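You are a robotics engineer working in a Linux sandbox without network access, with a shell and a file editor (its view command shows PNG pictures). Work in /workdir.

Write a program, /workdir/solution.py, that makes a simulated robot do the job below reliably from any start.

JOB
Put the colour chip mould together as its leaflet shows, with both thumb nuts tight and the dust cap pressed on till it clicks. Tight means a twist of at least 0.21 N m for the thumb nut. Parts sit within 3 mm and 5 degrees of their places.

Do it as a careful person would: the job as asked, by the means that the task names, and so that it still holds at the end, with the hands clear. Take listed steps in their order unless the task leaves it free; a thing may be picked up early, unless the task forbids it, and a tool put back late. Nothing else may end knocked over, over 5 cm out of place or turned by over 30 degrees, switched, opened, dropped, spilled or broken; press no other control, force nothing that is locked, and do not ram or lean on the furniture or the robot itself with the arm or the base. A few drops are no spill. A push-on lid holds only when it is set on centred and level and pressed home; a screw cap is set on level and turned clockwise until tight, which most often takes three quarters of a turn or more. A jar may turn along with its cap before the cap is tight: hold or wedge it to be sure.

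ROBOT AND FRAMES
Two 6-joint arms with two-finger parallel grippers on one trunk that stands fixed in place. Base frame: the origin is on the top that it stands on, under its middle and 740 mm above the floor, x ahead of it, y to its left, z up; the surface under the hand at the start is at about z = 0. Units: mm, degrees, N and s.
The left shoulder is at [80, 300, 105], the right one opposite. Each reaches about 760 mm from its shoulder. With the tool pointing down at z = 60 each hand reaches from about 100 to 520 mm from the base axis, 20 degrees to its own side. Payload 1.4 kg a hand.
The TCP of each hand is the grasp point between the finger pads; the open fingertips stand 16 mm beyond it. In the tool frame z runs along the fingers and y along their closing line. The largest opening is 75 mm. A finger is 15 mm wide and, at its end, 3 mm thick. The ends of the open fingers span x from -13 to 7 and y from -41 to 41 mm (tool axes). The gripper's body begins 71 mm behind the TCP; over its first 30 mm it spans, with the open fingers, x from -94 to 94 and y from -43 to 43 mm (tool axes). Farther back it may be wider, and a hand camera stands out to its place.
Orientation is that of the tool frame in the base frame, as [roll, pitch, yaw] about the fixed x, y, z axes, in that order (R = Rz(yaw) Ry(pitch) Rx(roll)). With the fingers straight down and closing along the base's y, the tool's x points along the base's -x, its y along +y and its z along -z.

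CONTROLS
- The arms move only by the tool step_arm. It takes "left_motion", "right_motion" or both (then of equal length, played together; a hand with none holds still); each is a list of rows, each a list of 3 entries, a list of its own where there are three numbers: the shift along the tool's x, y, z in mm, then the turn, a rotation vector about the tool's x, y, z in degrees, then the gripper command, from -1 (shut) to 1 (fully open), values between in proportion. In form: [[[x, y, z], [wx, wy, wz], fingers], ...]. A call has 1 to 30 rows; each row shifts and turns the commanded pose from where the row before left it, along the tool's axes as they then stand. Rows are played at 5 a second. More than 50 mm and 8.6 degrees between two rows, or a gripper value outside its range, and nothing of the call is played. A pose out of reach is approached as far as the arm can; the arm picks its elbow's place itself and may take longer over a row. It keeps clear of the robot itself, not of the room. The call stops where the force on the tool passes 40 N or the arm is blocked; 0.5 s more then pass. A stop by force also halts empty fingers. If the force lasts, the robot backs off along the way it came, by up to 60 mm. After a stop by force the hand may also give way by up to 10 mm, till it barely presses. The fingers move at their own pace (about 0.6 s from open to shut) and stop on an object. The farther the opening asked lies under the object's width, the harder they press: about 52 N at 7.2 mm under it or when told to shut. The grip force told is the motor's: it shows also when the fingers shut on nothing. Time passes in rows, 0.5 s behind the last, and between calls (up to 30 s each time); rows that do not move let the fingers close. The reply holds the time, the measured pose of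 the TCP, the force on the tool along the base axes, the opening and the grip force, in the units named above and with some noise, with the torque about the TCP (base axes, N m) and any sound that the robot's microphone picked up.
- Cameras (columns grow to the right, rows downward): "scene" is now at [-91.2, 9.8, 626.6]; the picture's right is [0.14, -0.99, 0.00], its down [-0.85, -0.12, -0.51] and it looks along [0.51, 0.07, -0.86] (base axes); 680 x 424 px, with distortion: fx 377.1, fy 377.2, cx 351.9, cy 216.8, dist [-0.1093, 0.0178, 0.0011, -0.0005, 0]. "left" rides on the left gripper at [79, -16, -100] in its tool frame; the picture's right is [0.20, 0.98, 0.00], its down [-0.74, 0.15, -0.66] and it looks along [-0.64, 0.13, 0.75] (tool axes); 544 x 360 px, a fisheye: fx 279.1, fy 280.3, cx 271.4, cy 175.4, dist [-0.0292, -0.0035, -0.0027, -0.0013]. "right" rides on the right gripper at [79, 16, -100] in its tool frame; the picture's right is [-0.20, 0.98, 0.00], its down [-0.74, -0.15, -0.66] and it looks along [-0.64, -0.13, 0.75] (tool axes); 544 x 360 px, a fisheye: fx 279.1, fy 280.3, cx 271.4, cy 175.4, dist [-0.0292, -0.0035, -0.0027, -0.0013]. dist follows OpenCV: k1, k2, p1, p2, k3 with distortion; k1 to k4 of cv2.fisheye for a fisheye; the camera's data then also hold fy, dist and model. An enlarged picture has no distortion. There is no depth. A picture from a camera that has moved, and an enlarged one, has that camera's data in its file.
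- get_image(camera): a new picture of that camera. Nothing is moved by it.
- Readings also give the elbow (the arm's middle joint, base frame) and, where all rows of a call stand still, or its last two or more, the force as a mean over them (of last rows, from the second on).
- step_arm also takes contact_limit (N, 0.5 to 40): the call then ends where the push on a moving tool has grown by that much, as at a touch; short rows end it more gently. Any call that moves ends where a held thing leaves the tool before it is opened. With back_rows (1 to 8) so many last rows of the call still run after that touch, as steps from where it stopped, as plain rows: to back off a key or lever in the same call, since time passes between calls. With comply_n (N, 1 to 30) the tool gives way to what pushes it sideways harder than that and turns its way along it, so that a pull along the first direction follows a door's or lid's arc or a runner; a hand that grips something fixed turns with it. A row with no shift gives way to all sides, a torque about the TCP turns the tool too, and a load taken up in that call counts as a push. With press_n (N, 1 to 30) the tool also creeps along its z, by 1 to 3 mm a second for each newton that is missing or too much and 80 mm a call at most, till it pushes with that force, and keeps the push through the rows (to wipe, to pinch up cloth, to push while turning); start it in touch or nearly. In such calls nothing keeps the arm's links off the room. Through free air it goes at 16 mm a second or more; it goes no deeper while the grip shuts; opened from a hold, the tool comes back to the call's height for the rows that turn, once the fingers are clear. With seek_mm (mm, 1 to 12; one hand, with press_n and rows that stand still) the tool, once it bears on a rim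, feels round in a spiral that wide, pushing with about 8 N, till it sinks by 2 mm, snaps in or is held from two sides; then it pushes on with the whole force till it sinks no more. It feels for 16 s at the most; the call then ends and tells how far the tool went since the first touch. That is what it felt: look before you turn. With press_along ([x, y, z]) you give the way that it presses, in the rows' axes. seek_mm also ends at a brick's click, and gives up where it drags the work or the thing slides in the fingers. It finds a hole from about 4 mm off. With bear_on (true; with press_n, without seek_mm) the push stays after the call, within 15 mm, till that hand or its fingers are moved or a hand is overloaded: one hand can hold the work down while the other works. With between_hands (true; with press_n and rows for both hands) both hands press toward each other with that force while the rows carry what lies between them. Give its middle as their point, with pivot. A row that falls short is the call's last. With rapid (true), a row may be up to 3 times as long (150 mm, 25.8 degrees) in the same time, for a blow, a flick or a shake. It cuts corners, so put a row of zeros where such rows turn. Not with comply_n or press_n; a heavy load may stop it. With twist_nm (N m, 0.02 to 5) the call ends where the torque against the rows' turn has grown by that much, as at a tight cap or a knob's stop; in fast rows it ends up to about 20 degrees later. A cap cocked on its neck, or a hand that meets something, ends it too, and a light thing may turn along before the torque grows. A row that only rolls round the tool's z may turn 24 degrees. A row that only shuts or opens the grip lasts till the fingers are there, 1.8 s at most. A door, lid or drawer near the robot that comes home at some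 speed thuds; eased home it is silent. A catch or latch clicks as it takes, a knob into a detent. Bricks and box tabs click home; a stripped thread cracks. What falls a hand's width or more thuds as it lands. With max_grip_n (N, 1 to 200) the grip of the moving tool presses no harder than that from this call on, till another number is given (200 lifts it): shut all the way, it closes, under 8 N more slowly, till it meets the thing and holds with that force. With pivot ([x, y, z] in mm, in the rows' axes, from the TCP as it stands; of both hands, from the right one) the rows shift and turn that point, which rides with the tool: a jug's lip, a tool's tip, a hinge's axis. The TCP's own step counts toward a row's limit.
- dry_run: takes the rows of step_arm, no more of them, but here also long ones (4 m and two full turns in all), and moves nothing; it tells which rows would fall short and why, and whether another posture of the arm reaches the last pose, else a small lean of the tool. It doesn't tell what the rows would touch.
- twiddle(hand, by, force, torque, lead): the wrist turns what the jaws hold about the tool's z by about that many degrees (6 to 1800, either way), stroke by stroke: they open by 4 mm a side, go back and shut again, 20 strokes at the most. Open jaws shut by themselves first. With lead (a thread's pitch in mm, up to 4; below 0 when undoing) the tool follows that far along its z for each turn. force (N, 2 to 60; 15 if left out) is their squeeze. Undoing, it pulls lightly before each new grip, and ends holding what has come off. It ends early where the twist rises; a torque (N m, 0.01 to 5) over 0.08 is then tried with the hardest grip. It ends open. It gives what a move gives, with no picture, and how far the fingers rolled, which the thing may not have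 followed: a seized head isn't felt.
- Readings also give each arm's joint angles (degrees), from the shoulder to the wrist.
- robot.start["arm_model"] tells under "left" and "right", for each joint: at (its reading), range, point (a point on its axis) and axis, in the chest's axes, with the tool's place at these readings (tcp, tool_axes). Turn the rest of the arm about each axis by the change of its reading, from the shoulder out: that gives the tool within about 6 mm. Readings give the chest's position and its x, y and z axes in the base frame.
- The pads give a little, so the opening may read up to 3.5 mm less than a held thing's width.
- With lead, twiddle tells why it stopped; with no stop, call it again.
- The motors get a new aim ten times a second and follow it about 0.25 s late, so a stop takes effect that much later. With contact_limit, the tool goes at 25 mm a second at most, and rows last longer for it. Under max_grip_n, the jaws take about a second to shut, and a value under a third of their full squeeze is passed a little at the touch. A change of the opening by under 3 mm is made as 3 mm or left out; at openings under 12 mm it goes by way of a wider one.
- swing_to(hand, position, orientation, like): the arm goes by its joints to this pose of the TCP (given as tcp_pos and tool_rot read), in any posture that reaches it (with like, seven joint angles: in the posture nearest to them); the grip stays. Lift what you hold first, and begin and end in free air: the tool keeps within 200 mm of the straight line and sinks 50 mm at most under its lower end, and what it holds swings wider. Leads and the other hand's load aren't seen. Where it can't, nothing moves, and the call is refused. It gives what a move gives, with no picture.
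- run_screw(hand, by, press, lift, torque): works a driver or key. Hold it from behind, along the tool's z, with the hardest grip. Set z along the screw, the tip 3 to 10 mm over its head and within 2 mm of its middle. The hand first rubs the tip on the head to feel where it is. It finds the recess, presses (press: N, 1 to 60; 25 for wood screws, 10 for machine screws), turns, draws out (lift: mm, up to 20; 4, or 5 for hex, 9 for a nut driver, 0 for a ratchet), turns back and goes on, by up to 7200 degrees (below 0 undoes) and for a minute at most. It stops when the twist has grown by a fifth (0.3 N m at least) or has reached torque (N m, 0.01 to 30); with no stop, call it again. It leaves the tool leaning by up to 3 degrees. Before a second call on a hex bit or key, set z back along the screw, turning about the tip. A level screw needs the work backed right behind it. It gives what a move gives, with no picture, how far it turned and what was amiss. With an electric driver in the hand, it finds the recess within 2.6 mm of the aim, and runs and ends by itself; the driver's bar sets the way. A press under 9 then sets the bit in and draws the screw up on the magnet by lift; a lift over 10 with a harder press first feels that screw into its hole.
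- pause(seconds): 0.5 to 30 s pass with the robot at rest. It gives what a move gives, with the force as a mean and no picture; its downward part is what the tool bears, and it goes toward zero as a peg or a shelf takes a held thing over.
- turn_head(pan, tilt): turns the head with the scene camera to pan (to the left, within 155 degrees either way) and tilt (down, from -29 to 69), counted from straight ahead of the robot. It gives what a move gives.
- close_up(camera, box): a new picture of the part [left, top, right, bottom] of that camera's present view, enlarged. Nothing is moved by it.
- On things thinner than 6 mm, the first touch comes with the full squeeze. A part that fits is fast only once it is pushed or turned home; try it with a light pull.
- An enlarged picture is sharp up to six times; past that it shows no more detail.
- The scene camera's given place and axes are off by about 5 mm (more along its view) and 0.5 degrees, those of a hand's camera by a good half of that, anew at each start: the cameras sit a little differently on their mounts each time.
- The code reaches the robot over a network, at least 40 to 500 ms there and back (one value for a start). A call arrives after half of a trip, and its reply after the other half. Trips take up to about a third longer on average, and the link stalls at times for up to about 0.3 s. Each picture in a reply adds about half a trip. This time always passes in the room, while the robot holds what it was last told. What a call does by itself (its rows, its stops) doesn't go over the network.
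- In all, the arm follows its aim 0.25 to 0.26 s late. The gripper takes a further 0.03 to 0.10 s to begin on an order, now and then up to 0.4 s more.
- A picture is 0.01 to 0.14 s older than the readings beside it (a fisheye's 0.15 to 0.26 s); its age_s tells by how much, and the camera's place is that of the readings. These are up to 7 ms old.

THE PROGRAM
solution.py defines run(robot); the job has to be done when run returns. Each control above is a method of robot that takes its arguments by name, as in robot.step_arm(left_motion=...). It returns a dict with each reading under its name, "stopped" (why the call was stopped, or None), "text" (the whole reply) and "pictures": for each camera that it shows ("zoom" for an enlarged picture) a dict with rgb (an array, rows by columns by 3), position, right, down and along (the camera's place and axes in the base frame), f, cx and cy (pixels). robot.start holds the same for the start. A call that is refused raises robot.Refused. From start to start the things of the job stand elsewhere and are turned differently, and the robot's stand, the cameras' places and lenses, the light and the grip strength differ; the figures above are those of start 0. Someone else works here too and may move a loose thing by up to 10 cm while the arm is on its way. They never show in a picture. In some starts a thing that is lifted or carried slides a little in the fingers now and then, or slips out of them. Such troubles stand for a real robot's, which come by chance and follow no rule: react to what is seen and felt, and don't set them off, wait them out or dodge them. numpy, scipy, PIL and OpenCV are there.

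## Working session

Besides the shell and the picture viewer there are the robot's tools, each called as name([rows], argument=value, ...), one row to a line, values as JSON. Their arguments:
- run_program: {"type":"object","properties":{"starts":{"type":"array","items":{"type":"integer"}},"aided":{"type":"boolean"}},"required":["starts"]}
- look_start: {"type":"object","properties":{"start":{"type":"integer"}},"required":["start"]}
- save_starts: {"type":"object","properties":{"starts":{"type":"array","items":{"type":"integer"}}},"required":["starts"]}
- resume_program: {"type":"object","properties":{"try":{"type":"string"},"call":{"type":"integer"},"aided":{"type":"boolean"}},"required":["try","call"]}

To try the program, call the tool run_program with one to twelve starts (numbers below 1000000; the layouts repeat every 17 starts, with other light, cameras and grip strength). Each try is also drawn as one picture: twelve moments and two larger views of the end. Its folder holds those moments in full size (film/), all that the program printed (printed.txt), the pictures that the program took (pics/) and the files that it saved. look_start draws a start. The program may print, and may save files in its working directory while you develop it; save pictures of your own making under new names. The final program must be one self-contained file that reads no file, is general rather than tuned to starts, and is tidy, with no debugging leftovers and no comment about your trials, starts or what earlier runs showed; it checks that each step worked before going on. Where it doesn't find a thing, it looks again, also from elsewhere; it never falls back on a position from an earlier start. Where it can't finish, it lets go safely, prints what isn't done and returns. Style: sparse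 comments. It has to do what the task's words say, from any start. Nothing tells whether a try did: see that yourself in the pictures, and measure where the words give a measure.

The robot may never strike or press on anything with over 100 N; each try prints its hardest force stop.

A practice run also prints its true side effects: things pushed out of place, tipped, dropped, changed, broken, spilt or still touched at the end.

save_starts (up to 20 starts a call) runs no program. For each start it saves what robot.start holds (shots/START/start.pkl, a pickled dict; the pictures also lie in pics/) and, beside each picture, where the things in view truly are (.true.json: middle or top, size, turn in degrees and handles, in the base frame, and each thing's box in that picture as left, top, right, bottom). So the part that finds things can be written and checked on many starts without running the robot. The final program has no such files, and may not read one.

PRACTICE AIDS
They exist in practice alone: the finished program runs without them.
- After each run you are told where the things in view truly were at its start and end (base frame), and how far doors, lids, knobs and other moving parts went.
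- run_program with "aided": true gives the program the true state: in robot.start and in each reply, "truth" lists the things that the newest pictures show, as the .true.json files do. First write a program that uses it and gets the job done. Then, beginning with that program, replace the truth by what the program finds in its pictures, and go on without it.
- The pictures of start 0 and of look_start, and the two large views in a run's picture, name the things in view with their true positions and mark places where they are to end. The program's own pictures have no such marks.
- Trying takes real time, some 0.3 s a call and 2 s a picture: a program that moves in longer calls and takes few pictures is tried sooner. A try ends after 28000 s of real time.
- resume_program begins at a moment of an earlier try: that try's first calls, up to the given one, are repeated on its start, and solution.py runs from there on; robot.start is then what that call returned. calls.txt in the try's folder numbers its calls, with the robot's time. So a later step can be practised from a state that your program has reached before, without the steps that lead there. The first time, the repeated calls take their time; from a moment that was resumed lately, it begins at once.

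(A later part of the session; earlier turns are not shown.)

```bash
cd /workdir; cat src/e_arm.py src/f_plan.py
```

```text
# ---------------------------------------------------------------- the arms

class Chain:
    """Kinematics of one arm, from the robot's own model of it."""

    def __init__(self, model, chest):
        real = norm(model['axis'], axis=1) > 0.5
        self.at, self.range, self.point, self.axis = (np.array(model[key], float)[real]
                                                      for key in ('at', 'range', 'point', 'axis'))
        self.point, self.axis = self.point + chest, unit(self.axis)
        self.home = pose(np.add(model['tcp'], chest),
                         Rotation.from_matrix(np.transpose(model['tool_axes'])).as_matrix())
        wrist = self.point[5] + self.axis[5] * ((self.point[4] - self.point[5]) @ self.axis[5])
        self.wrist = apply(inv(self.home), wrist)
        self.links = norm(np.diff([*self.point[1:4], wrist], axis=0), axis=1)
        self.offset = norm((self.point[1] - self.point[0])[:2])
        at = self.angles(self.home)
        self.sign = np.sign(np.diag([self.angles(self.tool(self.at + d)) - at for d in np.eye(6)]))
        self.zero = self.at - self.sign * at
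        self.range[2, 0] = self.zero[2] + 22

    def frames(self, q):
        """The tool's pose, a point on each joint and each joint's axis."""
        T, points, axes = np.eye(4), [], []
        for point, axis, by in zip(self.point, self.axis, q - self.at):
            points.append(apply(T, point))
            axes.append(T[:3, :3] @ axis)
            R = turn(axis * by)
            T = T @ pose(point - R @ point, R)
        return T @ self.home, np.array(points), np.array(axes)

    def tool(self, q):
        return self.frames(q)[0]

    def angles(self, T):
        upper, fore, hand = self.links
        x, z = T[..., :3, 0], T[..., :3, 2]
        W = T[..., :3, 3] + T[..., :3, :3] @ self.wrist - (*self.point[0, :2], self.point[1, 2])
        out = unit(W * (1, 1, 0))
        pitch = np.arctan2((z * out).sum(-1), z[..., 2]) % (2 * np.pi)
        r = (W * out).sum(-1) - self.offset - hand * np.sin(pitch)
        h = W[..., 2] - hand * np.cos(pitch)
        c = (r * r + h * h - upper ** 2 - fore ** 2) / (2 * upper * fore)
        elbow = np.where(c < 1, np.arccos(np.clip(c, -1, 1)), 1 - c)
        shoulder = np.arctan2(r, h) - np.arctan2(fore * np.sin(elbow), upper + fore * np.cos(elbow))
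        ahead = out * np.cos(pitch)[..., None] - UP * np.sin(pitch)[..., None]
        return np.degrees(np.stack([
            np.arctan2(W[..., 1], W[..., 0]), shoulder, elbow, pitch - shoulder - elbow,
            np.arcsin(np.clip((z * np.cross(UP, out)).sum(-1), -1, 1)),
            np.arctan2((np.cross(ahead, x) * z).sum(-1), (ahead * x).sum(-1))], -1))

    def joints(self, T):
        return self.zero + self.sign * self.angles(T)

    def slack(self, q):
        return np.minimum(q - self.range[:, 0], self.range[:, 1] - q).min(-1)

    def burden(self, q):
        """Rough torque of the arm's own weight on each joint, N m."""
        T, points, axes = self.frames(q)
        middles = np.array([points[1:3].mean(0), points[2:4].mean(0), points[4], apply(T, (-35, 0, -110))])
        weights = np.array([13, 10, 7, 9]) * (np.arange(6)[:, None] <= (1, 2, 4, 5))
        levers = (weights[:, :, None] * (middles - points[:, None])).sum(1) / 1000
        return (np.cross(levers, -UP) * axes).sum(1)


class Arm:
    """An arm with its camera. T is where the tool truly is; read and aim are in the motors' terms."""
    PLAY = 0.15

    def __init__(self, robot, name, belief):
        self.robot, self.name, self.belief = robot, name, belief
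        self.side = 1 if name == 'left' else -1
        self.chain = Chain(robot.start['arm_model'][name], robot.start['chest position'])
        self.offsets = belief.add(np.zeros(6), 1.5)
        self.play = belief.add(np.zeros(6), self.PLAY)
        self.give = belief.add([0, 0.03, 0, 0.7, 0.6, 0.6], [0, 0.08, 0.12, 0.4, 0.4, 0.8])
        self.base = belief.add(np.zeros(6), [9, 3, 3, 0.5, 0.7, 0.1])
        self.slots = [*self.offsets, *self.play, *self.give, *self.base]
        self.mount = belief.add(np.zeros(6), [3, 3, 3, 0.35, 0.35, 0.35])
        self.lens_slots = [*self.slots, *self.mount]
        self.q = self.load = self.origin = None
        self.snapped = False
        self.note(robot.start)
        self.aim, self.lag, self.fingers = self.read, np.zeros(3), 1.0
        self.lens = robot.start['pictures'][name]
        self.seat = inv(self.read) @ camera_pose(self.lens)

    def note(self, reply):
        position, rot, self.opening = (reply[f'{self.name}_{key}'] for key in ('tcp_pos', 'tool_rot', 'opening'))
        self.reply = reply
        self.snapped |= any(word in str(reply.get('heard')) for word in ('snap', 'click'))
        self.stand(pose(position, Rotation.from_euler('xyz', rot, degrees=True).as_matrix()))

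    def stand(self, read):
        before = self.q
        self.read, self.q = read, self.chain.joints(read)
        self.torques = self.chain.burden(self.q)
        self.rest = inv(self.chain.tool(self.q)) @ self.read
        if before is not None:
            keep = np.exp(-np.abs(self.q - before) / 8)
            self.belief.fade(self.play, keep, np.diag(self.PLAY ** 2 * (1 - keep ** 2)))

    def footing(self, x):
        foot = pose(self.chain.point[0])
        return moved(foot, x[self.base]) @ inv(foot)

    def bend(self, x, torques):
        return x[self.offsets] + x[self.play] + x[self.give] * torques

    def pose(self, x):
        return self.footing(x) @ self.chain.tool(self.q + self.bend(x, self.torques)) @ self.rest

    @property
    def T(self):
        return self.pose(self.belief.x)

    @property
    def shape(self):
        return hand_shape(round(self.opening), self.side)

    def bodies(self):
        """Corners of convex bodies that hold the links and the hand."""
        joints, ball = self.chain.frames(self.q)[1], corners([-42] * 3, [42] * 3)
        return ([np.r_[a + ball, b + ball] for a, b in zip(joints[1:4], joints[2:5])]
                + [apply(self.T, solid.points) for solid in self.shape.solids])

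    def eye(self, x, lens=None):
        return moved(self.pose(x) @ self.seat, x[self.mount])

    def joints(self, T):
        """About the joint readings at which the tool truly stands at T; takes arrays of poses too."""
        x = self.belief.x
        return self.chain.joints(inv(self.footing(x)) @ T) - x[self.offsets]

    def tool(self, q):
        x = self.belief.x
        return self.footing(x) @ self.chain.tool(q + x[self.offsets])

    def reading(self, T):
        """What the motors read when the tool truly stands at T."""
        x = self.belief.x
        bare = inv(self.footing(x)) @ T
        q = self.chain.joints(bare)
        rest = inv(self.chain.tool(q)) @ bare
        return self.chain.tool(q - self.bend(x, self.chain.burden(q - x[self.offsets]))) @ rest

    def can(self, legs, *poses):
        """Whether the robot finds these legs, and then these poses, in reach and clear of itself."""
        way = sum(legs, [])[::-1]
        aims = [self.aim, *map(self.reading, [*way[::len(way) // (30 - len(poses)) + 1][::-1], *poses])]
        rows = [[*twist_to(a, b).reshape(2, 3).tolist(), self.fingers] for a, b in zip(aims, aims[1:])]
        return 'short' not in self.robot.dry_run(**{self.name + '_motion': rows})['text']

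    def play_rows(self, rows, **options):
        self.note(self.robot.step_arm(**{self.name + '_motion': rows}, **options))

    def follow(self, aims, step=25.0, still=1, **options):
        """Plays rows through these aims; raises Failed if the arm is stopped."""
        rows, marks, at = [], [], self.aim
        for aim in aims:
            way, start = twist_to(at, aim), at
            n = int(max(norm(way[:3]) / step, norm(way[3:]) / 8)) + 1
            for i in range(1, n + 1):
                to = moved(start, way * i / n)
                rows.append([*twist_to(at, to).reshape(2, 3).tolist(), self.fingers])
                marks.append(at := to)
        rows += [[[0, 0, 0], [0, 0, 0], self.fingers]] * still
        marks += [at] * still
        for i in range(0, len(rows), 30):
            self.play_rows(rows[i:i + 30], **options)
            if self.reply['stopped']:
                self.aim, self.lag = self.read, np.zeros(3)
                raise Failed(f'the {self.name} arm was stopped: {self.reply["stopped"]}')
            self.aim = marks[i:i + 30][-1]

    def trace(self, poses, step=25.0, still=1, **options):
        self.follow([pose(self.lag) @ self.reading(T) for T in poses], step, still, **options)

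    def reach(self, poses, step):
        """Goes through the poses in free air and checks that the tool has come along."""
        for _ in range(2):
            self.trace(poses, step)
            off = twist_to(self.aim, self.read)
            if norm(off[:3]) < 20 and norm(off[3:]) < 4:
                return
            self.aim, self.lag, poses = self.read, np.zeros(3), poses[-1:]
            if norm(off[:3]) > 70 or norm(off[3:]) > 20:
                break
        raise Failed(f'the {self.name} arm does not get to its goal')

    def go(self, T, within=1.0, tries=4, step=15.0):
        """Goes straight to T and makes up for sag and friction."""
        for _ in range(tries):
            self.reach([T], step)
            miss = self.reading(T)[:3, 3] - self.read[:3, 3]
            if norm(miss * (1, 1, 0.4)) < within:
                break
            self.lag = self.lag + 0.7 * miss

    def grip(self, opening, squeeze=None):
        self.fingers = float(np.clip(opening / 37.5 - 1, -1, 1))
        self.play_rows([[[0, 0, 0], [0, 0, 0], self.fingers]] * 2, **({'max_grip_n': squeeze} if squeeze else {}))

    def look(self, points):
        """An enlarged picture that holds these points, as far as the camera sees them."""
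        size = np.array(self.lens['rgb'].shape[1::-1])
        uv = np.clip(to_pixels(self.lens, apply(inv(self.eye(self.belief.x)), points)), 0, size)
        half = np.clip(np.ptp(uv, axis=0).max() / 2 + 12, 46, 165)
        middle = np.clip((uv.min(0) + uv.max(0)) / 2, half, size - half)
        reply = self.robot.close_up(camera=self.name, box=[int(v) for v in (*(middle - half), *(middle + half))])
        self.stand(camera_pose(reply['pictures']['zoom']) @ inv(self.seat))
        return View(reply['pictures']['zoom'], self)


# ---------------------------------------------------------------- planning

class Move:
    """One pick and place: the tool stands at part.T @ take, then at goal @ leave."""

    def __init__(self, arm, take, width, opening, goal, leave, seat, cost):
        self.arm, self.take, self.width, self.opening = arm, take, width, opening
        self.goal, self.leave, self.seat, self.cost = goal, leave, seat, cost


class Planner:
    """Finds the cheapest chain of grips that brings a part to a seat, by way of free spots if need be."""
    HOVER = 45.0
    REGRIP = 14.0

    def __init__(self, arms, room):
        self.arms, self.room = arms, room
        self.spurned = []   # arms and tool poses that have led to trouble
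        self.refusals = 0

    def clearance(self, shape, T, limit, apart=()):
        limit = min(limit, apply(T, shape.points)[:, 2].min())
        for thing in self.room():
            if thing not in apart:
                limit = gap(shape, T, thing.shape, thing.T, limit)
        return limit

    def own_cost(self, arm, tool):
        """What the hand's nearness to its upper arm and to the stand costs at this pose and above it."""
        hand, free = hand_shape(50, arm.side), 40
        for T in (tool, drawn_back(tool, self.HOVER)):
            shoulder, elbow = arm.chain.frames(arm.joints(T))[1][1:3]
            for shape, place in ((UPPER_ARM, pose(shoulder, swing(UP, elbow - shoulder))), (STAND.shape, np.eye(4))):
                free = gap(hand, T, shape, arm.footing(arm.belief.x) @ place, free)
        return (40 - free) ** 2 / 150 if free > -30 else np.inf

    def allowed(self, arm, tool, *more):
        """Whether the robot would take the hand to this pose and on to more; near itself it is asked."""
        cost = max(self.own_cost(arm, T) for T in (tool, *more))
        legs = self.legs(arm, drawn_back(tool, self.HOVER), 12, 25)
        around = [pose(p) @ tool for p in ring(0, 0, -2, 4, 4)]
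        return cost == 0 or np.isfinite(cost) and arm.can(legs, *around, *more)

    @staticmethod
    def alike(tools, T, within):
        """Which of the poses lie within so many mm and degrees of T."""
        cosine = ((tools[..., :3, :3] * T[:3, :3]).sum((-2, -1)) - 1) / 2
        return (cosine > np.cos(np.radians(within))) & (norm(tools[..., :3, 3] - T[:3, 3], axis=-1) < within)

    def rough_costs(self, arm, tools, floor):
        """What reach, lean and nearness to the floor cost at these tool poses."""
        q = arm.joints(tools)
        slack = np.minimum(arm.chain.slack(q), arm.chain.slack(arm.joints(raised(tools, self.HOVER))) + 2)
        over = tools[:, 2, 3] - floor + np.min([(tools[:, 2, :3] @ solid.points.T).min(1)
                                                for solid in hand_shape(10, arm.side).solids], 0)
        wrist = (tools[:, :3, 3] + tools[:, :3, :3] @ arm.chain.wrist)[:, :2]
        foot = arm.chain.point[0, :2]
        along = np.clip(((wrist - foot) @ -foot) / ((wrist - foot) ** 2).sum(1), 0, 1)
        clear = ((norm(foot + along[:, None] * (wrist - foot), axis=1) > 85) & (norm(wrist - foot, axis=1) > 110)
                 & (norm(wrist - foot * (1, -1), axis=1) > 170) & (slack > 3) & (over > 0.6))
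        lean = np.degrees(np.arccos(np.clip(-tools[:, 2, 2], -1, 1)))
        cost = (lean / 25) ** 2 + 25 / np.maximum(slack, 3) + 2.5 / np.maximum(over, 0.6)
        for T in (T for other, T in self.spurned if other is arm):
            cost += 8 * self.alike(tools, T, 22)
        return np.where(clear, cost + 6 * np.abs(tools[:, 2, 1]) + 0.004 * np.abs(q[:, 5]), np.inf)

    def room_cost(self, arm, tool, width, part):
        """What the things around cost at this tool pose, and the opening that fits between them."""
        best = np.inf, 0
        for spare, extra in ((12, 0), (7, 1.5), (4.5, 4)):
            opening = min(75, round(width + spare))
            hand = hand_shape(opening, arm.side)
            if extra < best[0] and self.clearance(hand, tool, 1, [part]) > 0.4:
                near = 6 - self.clearance(hand, raised(tool, 5), 6, [part])
                best = min(best, (extra + near ** 2 / 3, opening))
        return best[0] + self.own_cost(arm, tool), best[1]

    def plan(self, part, seats, rests):
        """The first move toward a seat, if there is a way; seats and rests are poses."""
        kind = part.kind
        states = np.array([part.T, *seats, *rests])
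        is_seat = (np.arange(len(states)) > 0) & (np.arange(len(states)) <= len(seats))
        poses, count = states[:, None] @ kind.alike, len(kind.grips)
        cost = self.cost_table(kind, poses, is_seat)
        table, openings, cleared, self.refusals = cost.min(1), {}, set(), 0
        for _ in range(4000):
            route, total = self.cheapest(table, is_seat)
            if not route or self.refusals > 80:
                break
            steps = [(s, cost[s, :, w].argmin(), w) for s, w in route]
            fresh = [step for step in steps if step not in openings]
            for s, a, w in fresh or [step for step in steps if step not in cleared][:1]:
                arm, tool = self.arms[w // count], poses[s, a] @ kind.grips[w % count]
                if fresh:
                    extra, openings[s, a, w] = self.room_cost(arm, tool, kind.widths[w % count], part)
                    cost[s, a, w] += extra
                elif self.allowed(arm, tool):
                    cleared.add((s, a, w))
                else:
                    self.refusals += 1
                    cost[s, :, w - w % count:][:, :count] += 5 * self.alike(poses[s, :, None] @ kind.grips, tool, 10)
                    cost[s, a, w] = np.inf
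                table[s] = cost[s].min(0)
            if cleared.issuperset(steps):
                (_, a, w), (s, b, _) = steps[:2]
                grip = kind.grips[w % count]
                return Move(self.arms[w // count], kind.alike[a] @ grip, kind.widths[w % count],
                            [openings[step] for step in steps[:2]], states[s], kind.alike[b] @ grip,
                            s - 1 if is_seat[s] else None, total)

    def cost_table(self, kind, poses, is_seat):
        """Rough costs by state, by turn that leaves the part alike, and by arm and grip."""
        up = np.where(is_seat[:, None, None], kind.alike[:, 2, :3], poses[..., 2, :3])
        down, level = -up @ kind.grips[:, :3, 2].T, np.abs(up @ kind.grips[:, :3, 1].T)
        least = np.cos(np.radians(np.where(is_seat, 16, 62)))[:, None, None]
        s, a, g = np.nonzero((down > least) & (level < (0.14 if kind.turned else 0.6)))
        tools = poses[s, a] @ kind.grips[g]
        floors = np.array([kind.bottom(T) - 7 * (kind is PLATE) for T in poses[:, 0]])
        tipped = np.abs(up[:, 0]).max(1) < 0.99
        cost = np.full((*poses.shape[:2], 2 * len(kind.grips)), np.inf, np.float32)
        for i, arm in enumerate(self.arms):
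            change = np.minimum(0.02 * np.abs(arm.joints(tools) - arm.q).max(1), 2) * (s == 0)
            cost[s, a, i * len(kind.grips) + g] = (self.rough_costs(arm, tools, floors[s]) + kind.flaws[g] / 2 + change
                                                   + 25 * (1 - down[s, a, g]) * is_seat[s] + 3 * tipped[s])
        return cost

    def cheapest(self, table, is_seat):
        """The cheapest route from state 0 as (state, way of gripping) pairs, and its cost."""
        to_go, rounds = np.where(is_seat, 0, np.inf), []
        for _ in range(4):
            ends = table + to_go[:, None]
            ends[0] = np.inf
            end = ends.argmin(0)
            costs = table + ends.min(0) + self.REGRIP
            way = costs.argmin(1)
            to_go = np.where(is_seat, 0, costs.min(1))
            rounds.append((way, end))
        route, state = [], 0
        while np.isfinite(to_go[0]) and not is_seat[state]:
            way, end = rounds.pop()
            route += [(state, way[state]), (end[way[state]], way[state])]
            state = route[-1][0]
        return route, to_go[0]

    def path(self, arm, goal, least_lift=0):
        """The lowest way to the goal that keeps clear of the room and of the robot, else the nearest to that."""
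        load = arm.load

        def room(T):
            free = self.clearance(arm.shape, T, 18, [load])
            if load:
                free = self.clearance(load.shape, T @ load.local, free, [load])
                free = gap(load.shape, T @ load.local, STAND.shape, np.eye(4), free)
            return free

        need, tight = min(room(arm.T), room(goal)) - 1, []
        for lift, unfold in ((0, 0), (4, 0), (8, 0), (12, 0), (17, 0), (8, 12), (23, 0), (12, 25), (30, 0), (20, 35)):
            if lift >= least_lift:
                legs = self.legs(arm, goal, lift, unfold)
                lack = max(0, need - min(room(T) for T in sum(legs, [])))
                if not lack and arm.can(legs):
                    return legs
                tight.append((lack, legs))
        tight.sort(key=lambda way: way[0])
        return next((legs for lack, legs in tight if 0 < lack < 10 and arm.can(legs)), tight[0][1])

    def legs(self, arm, goal, lift, unfold):
        """Legs of tool poses to the goal, with the shoulder tipped back and the elbow opened on the way."""
        start, end = arm.joints(arm.T), arm.joints(goal)
        stops = [q - (0, lift, np.clip(q[2] - 100, 0, unfold), 0, 0, 0) for q in (start, end)] if lift else []
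        return [self.leg(arm, a, b) for a, b in zip([start, *stops], [*stops, end])]

    @staticmethod
    def leg(arm, a, b):
        far = norm(np.diff([arm.tool(q)[:3, 3] for q in np.linspace(a, b, 5)], axis=0), axis=1).sum()
        n = int(max(far / 18, np.abs(b - a).max() / 4.5)) + 2
        return [arm.tool(a + (b - a) * (1 - np.cos(np.pi * i / n)) / 2) for i in range(1, n + 1)]
```

```bash
cd /workdir; cat src/g_look.py
```

```text
# ---------------------------------------------------------------- finding things

class Lost(Failed):
    """A part is not where it was believed to be."""

    def __init__(self, part):
        super().__init__(f'the {part.kind.name} is not where it was')
        self.part = part


class Lookout:
    """Knows the things in the room and finds them."""

    def __init__(self, robot):
        self.robot, self.belief = robot, Belief()
        self.head = Head(robot, self.belief)
        self.arms = [Arm(robot, name, self.belief) for name in ('left', 'right')]
        self.things, self.misled = [], []
        self.board = self.bolster = None
        self.add(STAND, np.eye(4), 0, 0)

    def add(self, kind, T, shifts, turns):
        self.things.append(Thing(self.belief, kind, T, spread(T, shifts, turns)))
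        return self.things[-1]

    def forget(self, thing):
        for other in [other for other in self.things if other.parent is thing]:
            self.forget(other)
        self.things.remove(thing)
        self.misled.append((thing.kind, thing.T[:3, 3]))

    def room(self):
        return self.things[1:]

    def mould(self):
        """The bolster and the parts that sit on it."""
        return [self.bolster] + [thing for thing in self.things if isinstance(thing.parent, Thing)]

    def loose(self, *kinds):
        return [thing for thing in self.things if thing.kind in kinds and not thing.parent]

    def missing(self, kind):
        return kind.count - sum(thing.kind is kind for thing in self.things)

    @staticmethod
    def outline(thing, margin=0.0):
        points = thing.shape.points
        return apply(thing.T, corners(points.min(0) - margin, points.max(0) + margin))

    def screen(self, view, thing, apart=()):
        """Notes in the view what may hide this thing."""
        hands = [arm for arm in self.arms if arm is view.camera and (thing is None or thing.kind is not FINGERS)]
        view.block([other for other in hands + self.things[1:] if other not in (thing, *apart)])

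    def observe(self, thing, view, least=0.55):
        """Fits the thing where it is expected and learns from it if the picture bears it out."""
        self.screen(view, thing)
        fit = self.belief.match(thing, view)
        good = fit.score > least and fit.surprise < 40
        if good:
            self.belief.learn(thing, view, fit)
        return good

    def floor(self, point, part=None):
        """The height of the highest top that lies under a point."""
        plumb = point - np.outer(range(0, 60, 3), UP)
        return max((apply(thing.T, solid.points)[:, 2].max() for thing in self.things[1:]
                    if thing is not part and (thing.parent or thing.kind in (BOARD, BOLSTER, PLATE))
                    for solid in thing.shape.solids if solid.distance(apply(inv(thing.T), plumb)).min() < 0.5),
                   default=0.0)

    def settle(self, part, T, view, doubt):
        """Takes the part to be at T, but resting on what lies under it."""
        kind = part.kind
        if kind.turned:
            T = max(T @ kind.alike[::24], key=lambda T: T[2, 2])
            T = pose(T[:3, 3]) @ spin(z=np.degrees(np.arctan2(T[1, 2], T[0, 2]))) @ spin(y=angle(T[:3, 2], UP))
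        up = max([*T[:3, :3].T, *-T[:3, :3].T], key=lambda v: v[2])
        flat = angle(up, UP) < 4
        if flat:
            T = pose(T[:3, 3], swing(up, UP) @ T[:3, :3])
        levels = [self.floor(point, part) for point in T[:3, 3] + ring(0, 0, 0, doubt + 4, 8)]
        if kind is PLATE:
            levels = [max(self.floor(apply(T, (x, 0, 0)), part) for x in range(-70, 71, 5))]
        sunk = min((level - kind.bottom(T) for level in levels), key=abs)
        if abs(sunk) < doubt + 5:
            T = pose(view.at_height(T[:3, 3], T[2, 3] + sunk), T[:3, :3])
        sure = flat and abs(sunk) < doubt + 5 and np.ptp(levels) < 2
        part.put(T, spread(T, (doubt, doubt, 0.6 if sure else 4), (0.4, 0.4, 4) if flat else 4))

    @staticmethod
    def guesses(kind, view, point, floor):
        """All the ways that a part may lie on that floor and be seen at this point."""
        return [pose(view.at_height(point, floor + T[2, 3]), T[:3, :3]) for T in kind.stances]

    def inspect(self, arm, part):
        """Finds from close by how a loose part lies, and whether a missing one lies near it."""
        kind, at = part.kind, part.T[:3, 3]
        view = arm.look(at + corners([-kind.radius - 25] * 3, [kind.radius + 25] * 3) * (1, 1, 0.3))
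        self.screen(view, part)
        hits = sweep(kind, kind.shape, [part.T, *self.guesses(kind, view, at, kind.bottom(part.T))], view, 20, 15)
        part.loosen((3, 3, 1), 2)
        fit = polish(kind, kind.shape, hits, view, self.belief.match(part, view))
        if not self.plausible(kind, fit, view, [other for other in self.loose(*PARTS[1:]) if other is not part]):
            raise Lost(part)
        self.settle(part, fit.T, view, 4)
        if not self.observe(part, view):
            raise Lost(part)
        for other in PARTS[1:]:
            self.scan(other, [view], least=0.68)

    def plausible(self, kind, fit, view, others):
        """Whether a fit has clear edges and the right colour, and isn't just one of the others."""
        body = view.cover([apply(fit.T, solid.points) for solid in kind.shape.solids])
        taken = view.cover([points for thing in others + self.loose(STAND) for points in thing.bodies()])
        return (fit.score > 0.5 and fit.seen > 2.5 * kind.radius
                and view.tints[kind.colour][body].mean() > 0.3 and taken[body].mean() < 0.6)

    def seeds(self, kind, view, strict):
        """Points, each with the floor under it, where edges of this kind's colour are not yet explained."""
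        scale = view.scale(view.at_height(view.eye[:3, 3] + view.eye[:3, 2], 10))
        known = [thing for thing in self.things if thing.kind in (STAND, LEAFLET)
                 or strict and not (kind is BOLSTER and thing in self.mould())]
        bodies = [body for thing in known for body in thing.bodies()]
        bodies += [body for arm in self.arms for body in arm.bodies()[-7 * (arm is view.camera):]]
        tint = cv2.dilate(view.tints[kind.colour].astype(np.uint8), np.ones((5, 5))) > 0
        found = []
        for uv in view.knots(tint & ~view.cover(bodies, 3 * scale), (2 + 0.7 * kind.half[1]) * scale)[:12]:
            ray = view.ray(uv)
            if ray[2] < -0.3:
                line = [view.at_height(view.eye[:3, 3] + ray, z) for z in range(75, 9, -5)]
                point = next((p for p in line if p[2] < self.floor(p) + 12), line[-1])
                if -30 < point[0] < 540 and abs(point[1] - self.board.T[1, 3]) < 500:
                    found.append((point, min(self.floor(point), BOARD_TOP if kind is BOLSTER else 99)))
        return found

    def candidates(self, kind, shape, views, strict):
        """Fits of this kind with their views, the best first; places that have misled before count less."""
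        def merit(entry):
            doubts = sum(norm(entry[0].T[:3, 3] - spot) < 20 for other, spot in self.misled if other is kind)
            return entry[0].evidence - 0.12 * min(doubts, 9 if entry[1].camera is self.head else 1) * entry[0].seen

        def whole(fit, view):
            return fit.seen and view.inside(view.pixels(apply(fit.T, shape.points))).mean() > (0.6 if kind.radius > 50 else 0.9)

        seeds, found = [], []
        for view in views:
            self.screen(view, None, self.mould() if kind is BOLSTER else ())
            seeds += [(np.abs(view.pixels(point) / view.size - 0.5).max(), point, floor, view)
                      for point, floor in self.seeds(kind, view, strict)]
        seeds.sort(key=lambda seed: seed[0])
        for i, (_, point, floor, view) in enumerate(seeds):
            if all(seed[3] is view or norm(seed[1] - point) > 0.4 * kind.radius for seed in seeds[:i]):
                hits = sweep(kind, shape, self.guesses(kind, view, point, floor), view, 0.75 * kind.radius + 4)
                found.append((polish(kind, shape, hits[:3], view, fully=False), hits, view))
        best = []
        for fit, hits, view in sorted(found, key=lambda entry: -entry[0].seen * (entry[0].score - 0.3)):
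            near = 0.6 * kind.radius * view.scale(fit.T[:3, 3])
            if whole(fit, view) and len(best) < 2 * kind.count + 2 and all(
                    norm(np.diff(view.pixels([fit.T[:3, 3], other.T[:3, 3]]), axis=0)) > near for other, _ in best):
                best.append((polish(kind, shape, [fit.T, *hits[3:]], view), view))
        return [entry for entry in sorted(best, key=merit, reverse=True) if merit(entry) > 0 and whole(*entry)]

    def scan(self, kind, views, strict=True, least=0.56):
        """Adds the missing parts of this kind that the views show; unless strict, also on or before other things."""
        for fit, view in self.candidates(kind, kind.shape, views, strict) if self.missing(kind) else ():
            others = self.loose(*PARTS[1:]) + [thing for thing in self.mould() if strict or thing.kind is kind]
            others += self.loose(BOARD, PLATE, CLOTH) * strict
            if self.missing(kind) and fit.score > least and self.plausible(kind, fit, view, others):
                part = self.add(kind, fit.T, 0, 0)
                self.settle(part, fit.T, view, 10)
                self.observe(part, view, 0.5)

    def tiles(self):
        """Close-ups from the head that cover the table round the board."""
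        return [self.head.look(apply(self.board.T, corners((-130, -140, 0), (130, 140, 50)) + (x, y, 0)))
                for x in (-185, 75) for y in (-260, 0, 260)]

    def scan_closely(self, kinds, tiles, strict=True):
        """Scans the sharpest close-ups of all that the tiles leave unexplained."""
        views = []
        for point, _ in [seed for kind in kinds for tile in tiles for seed in self.seeds(kind, tile, strict)]:
            if not any(view.inside(view.pixels(point), 90).all() for view in views):
                views.append(self.head.look([point]))
        for kind in kinds:
            self.scan(kind, tiles if kind is PLATE else views, strict, 0.56 if strict else 0.68)

    def locate_bolster(self, views):
        """Finds the bolster with all that it carries."""
        shape = bolster_shape()
        for thing in self.mould()[1:]:
            shape.join(thing.shape, inv(self.bolster.T) @ thing.T)
        for fit, view in self.candidates(BOLSTER, shape, views, True)[:1]:
            if fit.score > 0.55:
                self.bolster = self.bolster or self.add(BOLSTER, fit.T, 0, 0)
                self.settle(self.bolster, min(fit.T @ BOLSTER.alike, key=lambda T: norm(twist_to(T, self.bolster.T)[3:])),
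                            view, 10)
                self.observe(self.bolster, view, 0.45)
                return True
        return False

    def locate_board(self, view):
        patches = view.patches('blue', BOARD_TOP)
        if patches:
            middle, size, yaw = cv2.minAreaRect(patches[0])
            T = shift(*middle) @ spin(z=(yaw + 90 * (size[0] > size[1]) + 90) % 180 - 90)
            self.board = self.board or self.add(BOARD, T, 0, 0)
            self.board.put(T, spread(T, (8, 12, 0), (0, 0, 1.5)))
        return bool(patches)

    def locate_cloths(self, view):
        """Notes the heaps of cloth beside the board as mounds."""
        for rim in view.patches('orange', 0):
            rim, layers = np.c_[rim, np.zeros(len(rim))], []
            for z, share in ((0, 0.95), (35, 0.9), (70, 0.7)):
                cut = cv2.intersectConvexConvex(*(np.float32(view.at_height(rim, h)[:, :2]) for h in (0, z + 1)))[1]
                if cut is not None:
                    layers += [(*p, z) for p in cut.mean(0) + share * (cut[:, 0] - cut.mean(0))]
            if layers[-1][2]:
                self.add(CLOTH, np.eye(4), 0, 0).shape = Shape(4.0, [Solid(layers)])

    def free_spots(self, part):
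        """A few places on the board that lie well clear of everything."""
        probe = Shape(1.0, [block((-1, -1, 0), (1, 1, 1))])
        grid = [apply(self.board.T, (x, y, 15)) for x in range(-105, 106, 30) for y in range(-270, 271, 30)]
        others = [thing for thing in self.things[1:] if thing is not part]
        shapes = [(Shape(1.0, thing.shape.solids[thing is self.board:]), thing.T) for thing in others]
        free = np.array([min(gap(probe, pose(p), shape, T, 70) for shape, T in shapes) for p in grid])
        merit = np.where(free > part.kind.radius + 12, free - 0.1 * norm(grid - self.bolster.T[:3, 3], axis=1), -np.inf)
        spots = []
        while len(spots) < 5 and np.isfinite(merit.max()):
            spots.append(grid[merit.argmax()][:2])
            merit[norm(np.array(grid)[:, :2] - spots[-1], axis=1) < 80] = -np.inf
        return spots
```

```bash
cd /workdir; cat src/h_job.py src/h_znuts.py
```

```text
# ---------------------------------------------------------------- handling

class Seat:
    """A place for a part on what fills another seat.

    The part enters depth mm above it, from aside mm along its x, and may later go travel mm farther down.
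    """

    def __init__(self, kind, under, local, depth, aside=0.0, travel=0.0):
        self.kind, self.under, self.local = kind, under, local
        self.depth, self.aside, self.travel = depth, aside, travel
        self.part = None

    @property
    def host(self):
        return self.under.part

    @property
    def T(self):
        return self.host.T @ self.local

    def nearest(self, part):
        """The pose in this seat that is nearest to the part's."""
        sunk = np.clip(-apply(inv(self.T), part.T[:3, 3])[2], 0, self.travel)
        return min(self.T @ shift(z=-sunk) @ self.kind.alike, key=lambda T: norm(twist_to(T, part.T)[3:]))

    def has(self, part, mm, degrees):
        T = self.nearest(part)
        return norm((T - part.T)[:3, 3]) < mm and self.kind.turn_between(T, part.T) < degrees


class Hands(Lookout):
    """Takes parts and sets them into their seats."""

    def __init__(self, robot):
        super().__init__(robot)
        self.planner = Planner(self.arms, self.room)
        self.parked, self.calibrated, self.attempt = set(), set(), None

    def travel(self, arm, goal, least_lift=0):
        self.parked.discard(arm)
        for leg in self.planner.path(arm, goal, least_lift):
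            arm.reach(leg, 45)

    def park(self, arm):
        if arm not in self.parked:
            aside = np.clip((self.board.T[1, 3] if self.board else 0) + 200 * arm.side, -300, 300)
            heading = spin(z=np.degrees(np.arcsin(aside / 330)))
            self.travel(arm, shift(60, 300 * arm.side) @ heading @ shift(330, 0, 190) @ spin(y=160), 8)
            self.parked.add(arm)

    def use(self, arm):
        """Parks all arms but this one."""
        for other in self.arms:
            if other is not arm:
                self.park(other)

    def peer(self, arm, point, yaw=0, lean=0, roll=0):
        """Brings the arm's camera over the point; tells whether it could."""
        heading = np.degrees(np.arctan2(*(point - arm.chain.point[0])[1::-1]))
        for outward in (0, 10, 20, 30, 40, -15, -30):
            R = (spin(z=heading) @ spin(y=-outward) @ spin(z=yaw) @ spin(y=180 + lean) @ spin(x=roll))
            T = pose(point - apply(R, arm.seat[:3, 3] + (230 + outward) * unit(np.array([-0.42, 0, 0.9])))) @ R
            T = raised(T, max(0, 105 - apply(T, arm.shape.points)[:, 2].min()))
            if np.isfinite(self.planner.rough_costs(arm, T[None], 0)) and self.planner.clearance(arm.shape, T, 30) > 20:
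                self.use(arm)
                if self.planner.allowed(arm, T):
                    self.travel(arm, T)
                    return True
        return False

    def peer_any(self, point, yaw=0, lean=0):
        """The arm whose camera has been brought over the point, if any."""
        arms = sorted(self.arms, key=lambda arm: norm(point - arm.chain.point[0]) + 150 * (arm in self.parked))
        return next((arm for arm in arms if self.peer(arm, point, yaw, lean)), None)

    def calibrate(self, arm):
        """Learns the errors of the arm and its camera from the fingers and the bolster."""
        fingers = Thing(self.belief, FINGERS, arm.T, np.zeros((6, 6)))
        fingers.put(arm.T, np.zeros((6, 6)), arm)
        seen = []
        for *attitude, opening in ((0, 0, 0, 70), (60, 15, -8, 40), (10, -22, 8, 15), (-60, 5, 8, 55)):
            arm.grip(opening)
            if self.peer(arm, self.bolster.T[:3, 3], *attitude):
                view = arm.look(np.r_[self.outline(self.bolster), apply(arm.T, [(0, 0, -25)])])
                fingers.shape = arm.shape
                self.observe(fingers, view, 0.45)
                seen.append(self.observe(self.bolster, view))
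        if seen and not any(seen):
            raise Lost(self.bolster)
        self.calibrated.add(arm)

    def rests(self, part):
        """Poses on free spots of the board in which the part may be put down to be gripped anew."""
        kind = part.kind
        faces = kind.faces[:1]
        if (part.T @ kind.alike)[:, 2, 2].max() < 0.94:
            stubby = kind.half[2] < 1.35 * kind.half[0]
            tips = ((0, 15), (0, -15), (15, 0), (-15, 0))[:stubby * (1 if kind.turned else 4)]
            faces = kind.faces + [spin(*tip) for tip in tips]
        poses = [spin(z=yaw) @ face for face in faces
                 for yaw in range(0, 1 if kind.turned and face[2, 2] ** 2 > 0.99 else 360, 30)]
        return [shift(x, y, BOARD_TOP - kind.bottom(T)) @ T for x, y in self.free_spots(part) for T in poses]

    def plan(self, part, seats, thorough=True):
        """The next move for a part; if the robot refuses poses, one arm may be in the other's way."""
        move = self.planner.plan(part, [seat.T for seat in seats], self.rests(part))
        if self.planner.refusals and len(self.parked) < 2 and (thorough or not move):
            self.use(None)
            return self.plan(part, seats)
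        return move

    def approach(self, part, seats, move):
        """Looks at the part from close by and settles on a way to grip it."""
        for yaw in (0, 60, -60, 0, 0):
            if move:
                arm = move.arm
                self.attempt = arm, part.T @ move.take
                self.use(arm)
                self.travel(arm, drawn_back(part.T @ move.take, Planner.HOVER))
                arm.grip(min(75, move.width + 25))
            elif not (arm := self.peer_any(part.T[:3, 3], yaw)):
                continue
            self.inspect(arm, part)
            move = self.plan(part, seats, thorough=False)
            if move and move.arm is arm:
                off = twist_to(arm.T, drawn_back(part.T @ move.take, Planner.HOVER))
                if norm(off[:3]) < 28 and norm(off[3:]) < 25:
                    self.attempt = arm, part.T @ move.take
                    return move
        raise Lost(part)

    def take(self, part, move):
        arm = move.arm

        def at(height):
            return drawn_back(part.T @ move.take, height)

        arm.grip(move.opening[0])
        arm.go(at(Planner.HOVER - 10), 3)
        arm.go(at(apply(part.T, part.shape.points)[:, 2].max() - apply(at(0), PAD)[2] + 7), 1.5)
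        part.loosen((1, 1, 0), (0, 0, 1))
        if not self.observe(part, arm.look(self.outline(part, 4))):
            raise Lost(part)
        arm.go(at(4), 1.0)
        arm.go(at(0), 0.8)
        arm.grip(0, part.kind.squeeze)
        if abs(arm.opening - move.width + 1.5) > 3.5:
            arm.grip(move.opening[0])
            raise Lost(part)
        held, closing = inv(arm.T) @ part.T, move.take[:3, 1]
        held = pose(held[:3, 3] * (1, 0, 1), swing(held[:3, :3] @ closing, (0, 1, 0)) @ held[:3, :3])
        part.put(arm.T @ held, spread(held, (1.2, 0.3, 1.2), (0.7, 2, 0.7)), arm)
        arm.load, arm.origin = part, arm.T
        arm.go(drawn_back(arm.T, Planner.HOVER), 3, step=12)
        self.check_load(arm, arm.look(self.outline(part, 6)))

    def check_load(self, arm, view):
        """Finds how the part now lies in the fingers."""
        part = arm.load
        for slid in (1, 4, 10):
            self.belief.fade(part.own, 1, spread(part.local, (slid, 0.1, slid), (0.2, 2.5 * slid, 0.2)))
            if arm.opening > 3 and self.observe(part, view, 0.5):
                return
        raise Failed(f'the {part.kind.name} is not seen in the hand')

    def tool_for(self, goal, move):
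        """The tool's pose that brings its load to the goal."""
        part = move.arm.load
        T = goal @ move.leave @ inv(move.take)
        if part.kind.turned:
            R = (goal @ move.leave @ part.local)[:3, :3]
            T = pose(T[:3, 3], swing(R[:, 2], T[:3, 2]) @ R)
        return T @ inv(part.local)

    def release(self, arm, opening, up=UP):
        part, arm.load, arm.lag = arm.load, None, np.zeros(3)
        part.put(part.T, spread(part.T, 2, 3))
        arm.trace([raised(arm.T, -1)])
        arm.grip(opening)
        arm.trace([pose(up * (Planner.HOVER + 5)) @ arm.T], 8)

    def lower(self, arm, T, spare):
        """Lowers the load toward the tool's pose T till it bears on something."""
        arm.go(raised(T, spare), 1.5)
        for height in np.linspace(spare, -4, int(spare / 6) + 2)[1:]:
            arm.trace([raised(T, height)], 2.5)
            if arm.T[2, 3] - T[2, 3] > height + 5:
                break

    def put_down(self, move):
        arm = move.arm
        self.attempt = arm, move.goal @ move.leave
        self.travel(arm, raised(self.tool_for(move.goal, move), Planner.HOVER - 15))
        self.check_load(arm, arm.look(self.outline(arm.load, 6)))
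        self.lower(arm, self.tool_for(move.goal, move), 5)
        self.release(arm, move.opening[1])

    def put_back(self, arm):
        """Returns the load to where it was taken; forgets it if it has left the fingers."""
        part = arm.load
        arm.grip(0)
        if arm.opening < 3:
            arm.load = None
            self.forget(part)
            return
        arm.trace([raised(arm.T, 30)], 8)
        self.travel(arm, raised(arm.origin, Planner.HOVER))
        self.lower(arm, arm.origin, 20)
        self.release(arm, arm.opening + 10)

    def sight_mould(self, view, host=None):
        """Learns from the view where the mould stands, and a host part on it."""
        for shifted in (0.5, 4, 12):
            self.bolster.loosen((shifted, shifted, 0), (0, 0, shifted / 2))
            if any([self.observe(thing, view, 0.5) for thing in self.mould()[::-1] if thing.kind in (PLATE, BOLSTER)]):
                return host and host.kind not in (PLATE, BOLSTER) and self.observe(host, view)
        raise Lost(self.bolster)

    def stir(self, arm, T, radius):
        """Circles round T, to let the load find its way in."""
        hold, kind = pose(arm.load.T[:3, 3]), arm.load.kind
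        twist = 0 if kind.turned else 50 * radius / kind.radius ** 1.2
        a = np.linspace(0, 4 * np.pi, 17)
        size = np.abs(np.sin(a / 4)) ** 0.5
        arm.trace([shift(*(radius * k * np.array([np.cos(b), np.sin(b)]))) @ hold
                   @ spin(z=twist * k * np.sin(1.5 * b)) @ inv(hold) @ T for b, k in zip(a, size)])

    def height(self, arm, seat):
        return apply(inv(seat.T), arm.load.T[:3, 3])[2]

    def push_in(self, arm, seat, at):
        """Lowers the load step by step; the soft arm presses with about 0.7 N for each mm that it lags."""
        height, stuck = self.height(arm, seat), 0
        while height > (2.3 if stuck else 1.0):
            inside = height < seat.depth - 3
            if stuck > (3 if inside else 1):
                return False
            if stuck:
                self.stir(arm, at(height - (1 + 6 * stuck if inside else 4.5)), 2 if inside else 3.5)
            else:
                arm.trace([at(max(height - (12 if inside else 8), -5))], 3)
            height, before = self.height(arm, seat), height
            stuck = 0 if height < before - 1.5 else stuck + 1
        return True

    def insert(self, move, seat):
        arm, part, depth = move.arm, move.arm.load, seat.depth

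        def at(height, aside=0.0):
            return self.tool_for(seat.T @ shift(aside, 0, height), move) @ shift(*offset)

        def sight(points):
            view = arm.look(np.r_[points, self.outline(part, 3)])
            self.check_load(arm, view)
            self.sight_mould(view, seat.host)

        top = apply(self.bolster.T, self.bolster.shape.points)[:, 2].max()
        peek, offset = shift(y=45 * arm.side * (part.kind is PLATE)), (0, 0)
        self.attempt = arm, move.goal @ move.leave
        self.travel(arm, at(max(depth + 25, top + 8 - part.kind.bottom(seat.T)), seat.aside) @ peek)
        sight(self.outline(self.bolster))
        for offset in ((0, 0), (1.6, 0), (-1.6, 0), (0, 0), (0, 1.3), (0, -1.3), (3, 0), (-3, 0)):
            if arm.chain.slack(arm.joints(at(0))) < 1 or self.planner.clearance(arm.shape, at(0), 1, [part]) < -1:
                raise Failed(f'the {part.kind.name} has slid too far in the fingers')
            arm.go(at(depth + 7 + 4 * seat.aside, seat.aside) @ peek, 1.2, step=8)
            sight(apply(seat.T, corners(-part.kind.half - 15, part.kind.half + 15)))
            if seat.aside or part.kind is PLATE:
                arm.go(at(depth + 6, seat.aside), 1.2, 2, step=6)
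            for height in (4, 2.5):
                arm.go(at(depth + height, -0.1 * seat.aside), 0.5, 2)
            if self.push_in(arm, seat, at):
                return
            arm.trace([at(depth + 8)], 5)
        raise Failed(f'the {part.kind.name} does not go in')

    def confirm(self, view, part, seat):
        """Looks whether the part sits in the seat, and notes what it finds."""
        self.sight_mould(view, seat.host)
        T = seat.nearest(part)
        part.put(T, spread(T, (0.8, 0.8, 1.5), 1.2), seat.host)
        if self.observe(part, view) and seat.has(part, 2.8, 4.5):
            T = seat.nearest(part)
            T = moved(T, twist_to(T, part.T) * (0.6, 0.6, 0, 0, 0, 0.6))
            part.put(T, spread(T, (0.4, 0.4, 0.2), (0.2, 0.2, 0.5)), seat.host)
            seat.part = part
        else:
            part.put(part.T, spread(part.T, 3, 5))
        return seat.part

    def views_of(self, thing):
        """Yields pictures of the thing from several sides."""
        for yaw, lean in ((0, 10), (70, 0), (-70, 0)):
            if arm := self.peer_any(thing.T[:3, 3], yaw, lean):
                yield arm.look(self.outline(thing, max(0, 50 - thing.kind.radius)))

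    def face_axis(self, T, span):
        """The arm that best points down the z axis of T, its pose there, and how far it can roll either way."""
        options = []
        for arm in self.arms:
            tools = np.array([T @ spin(y=180) @ spin(z=a) for a in range(0, 360, 10)])
            costs = self.planner.rough_costs(arm, tools, -100) + [self.planner.own_cost(arm, T) / 2 for T in tools]
            for i in np.argsort(np.abs(arm.joints(tools)[:, 5]))[:19]:
                for n in range(span // 50, span // 10 + 1):
                    worst = costs[np.arange(i - n, i + n + 1) % 36].max()
                    options.append((worst - 2 * n + (arm in self.parked), arm, tools[i], 10 * n))
        for cost, arm, tool, span in sorted(options, key=lambda option: option[0])[:150]:
            rolls = [tool @ spin(z=a) for a in np.linspace(-span, span, span // 10 + 1)]
            if np.isfinite(cost):
                self.use(arm)
                if self.planner.allowed(arm, *rolls):
                    return arm, tool, span
        raise Failed('no hand reaches the mould from above')


class Nut:
    """A thumb nut on its stud, and the arm's hold on it."""
    PITCH = 1.25
    TRAVEL = 2120   # degrees from the stud's end to just short of the plate

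    def __init__(self, hands, seat):
        self.hands, self.seat, self.part, self.turned = hands, seat, seat.part, 0.0
        self.arm = self.facing = self.span = None

    def tool(self, roll):
        return pose(apply(self.part.T, (0, 0, 12)), self.facing[:3, :3]) @ spin(z=roll)

    def look(self):
        """Checks that the nut has come down as far as it was turned."""
        view = self.arm.look(self.hands.outline(self.part, 40))
        self.hands.sight_mould(view)
        for doubt in (0.2, 3):
            self.part.loosen((0.2, 0.2, doubt), 0)
            if self.hands.observe(self.part, view, 0.5):
                seen = (self.seat.local - self.part.local)[2, 3] / self.PITCH * 360
                self.turned = seen if abs(seen - self.turned) > 400 else self.turned
                return
        raise Lost(self.part)

    def work(self, tight):
        """Winds the nut down, and tightens it if asked to."""
        self.arm, self.facing, self.span = self.hands.face_axis(self.part.T @ shift(z=12), 100)
        self.arm.grip(39)
        self.hands.travel(self.arm, self.tool(-self.span) @ shift(z=-30))
        self.look()
        self.arm.go(self.tool(-self.span) @ shift(z=-14), 1.5)
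        self.wind()
        if tight:
            self.tighten()
        self.arm.grip(39)
        self.arm.trace([self.arm.T @ shift(z=-35)], 10)
        self.look()
        if self.turned < self.TRAVEL - 500:
            raise Failed('a thumb nut is not down')

    @property
    def roll(self):
        return twist_to(self.facing, self.arm.T)[5]

    def swing_to(self, roll, **options):
        rolls = np.linspace(self.roll, roll, int(abs(roll - self.roll) / 7.5) + 2)[1:]
        self.arm.trace([self.tool(a) for a in rolls], **options)

    def note(self, by):
        self.turned += by
        self.part.local = shift(z=-self.PITCH * by / 360) @ self.part.local

    def seize(self, squeeze):
        arm = self.arm
        if self.roll > 5 - self.span:
            arm.grip(39)
            self.swing_to(-self.span)
            self.look()
        arm.lag = arm.lag * (0, 0, 1)
        arm.go(self.tool(-self.span), 1.5, 3)
        arm.grip(0, squeeze)
        if abs(arm.opening - 26.5) > 2.5:
            raise Failed('a thumb nut is not in the fingers')

    def wind(self):
        for _ in range(3 * self.TRAVEL // (2 * self.span)):
            if self.turned > self.TRAVEL - 10:
                return
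            self.seize(25)
            start = self.roll
            try:
                self.swing_to(min(self.span, start + max(0, self.TRAVEL - self.turned)), twist_nm=0.25)
            except Failed:
                if self.turned + self.roll - start > self.TRAVEL - 400:
                    return
            finally:
                self.note(self.roll - start)
        raise Failed('a thumb nut does not run down')

    def tighten(self):
        """Turns in small steps till the twist is well over what is asked, or nearly so and the fingers slip."""
        arm, most, beyond = self.arm, 0.0, 0.0
        for _ in range(6):
            self.seize(200)
            start = roll = self.roll
            twist = 0.0
            try:
                while roll < self.span - 12 and most < 0.42 and beyond < 40:
                    step = np.clip((0.45 - twist) / 0.036, 3, 12)
                    roll, beyond = roll + step, beyond + step * (most > 0.33)
                    arm.trace([self.tool(roll)], still=2)
                    twist = arm.reply[arm.name + '_ft_torque'][2]
                    most = max(most, twist)
            finally:
                self.note(self.roll - start)
            if most > 0.42 or beyond >= 40:
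                return
        raise Failed('a thumb nut does not get tight')
```

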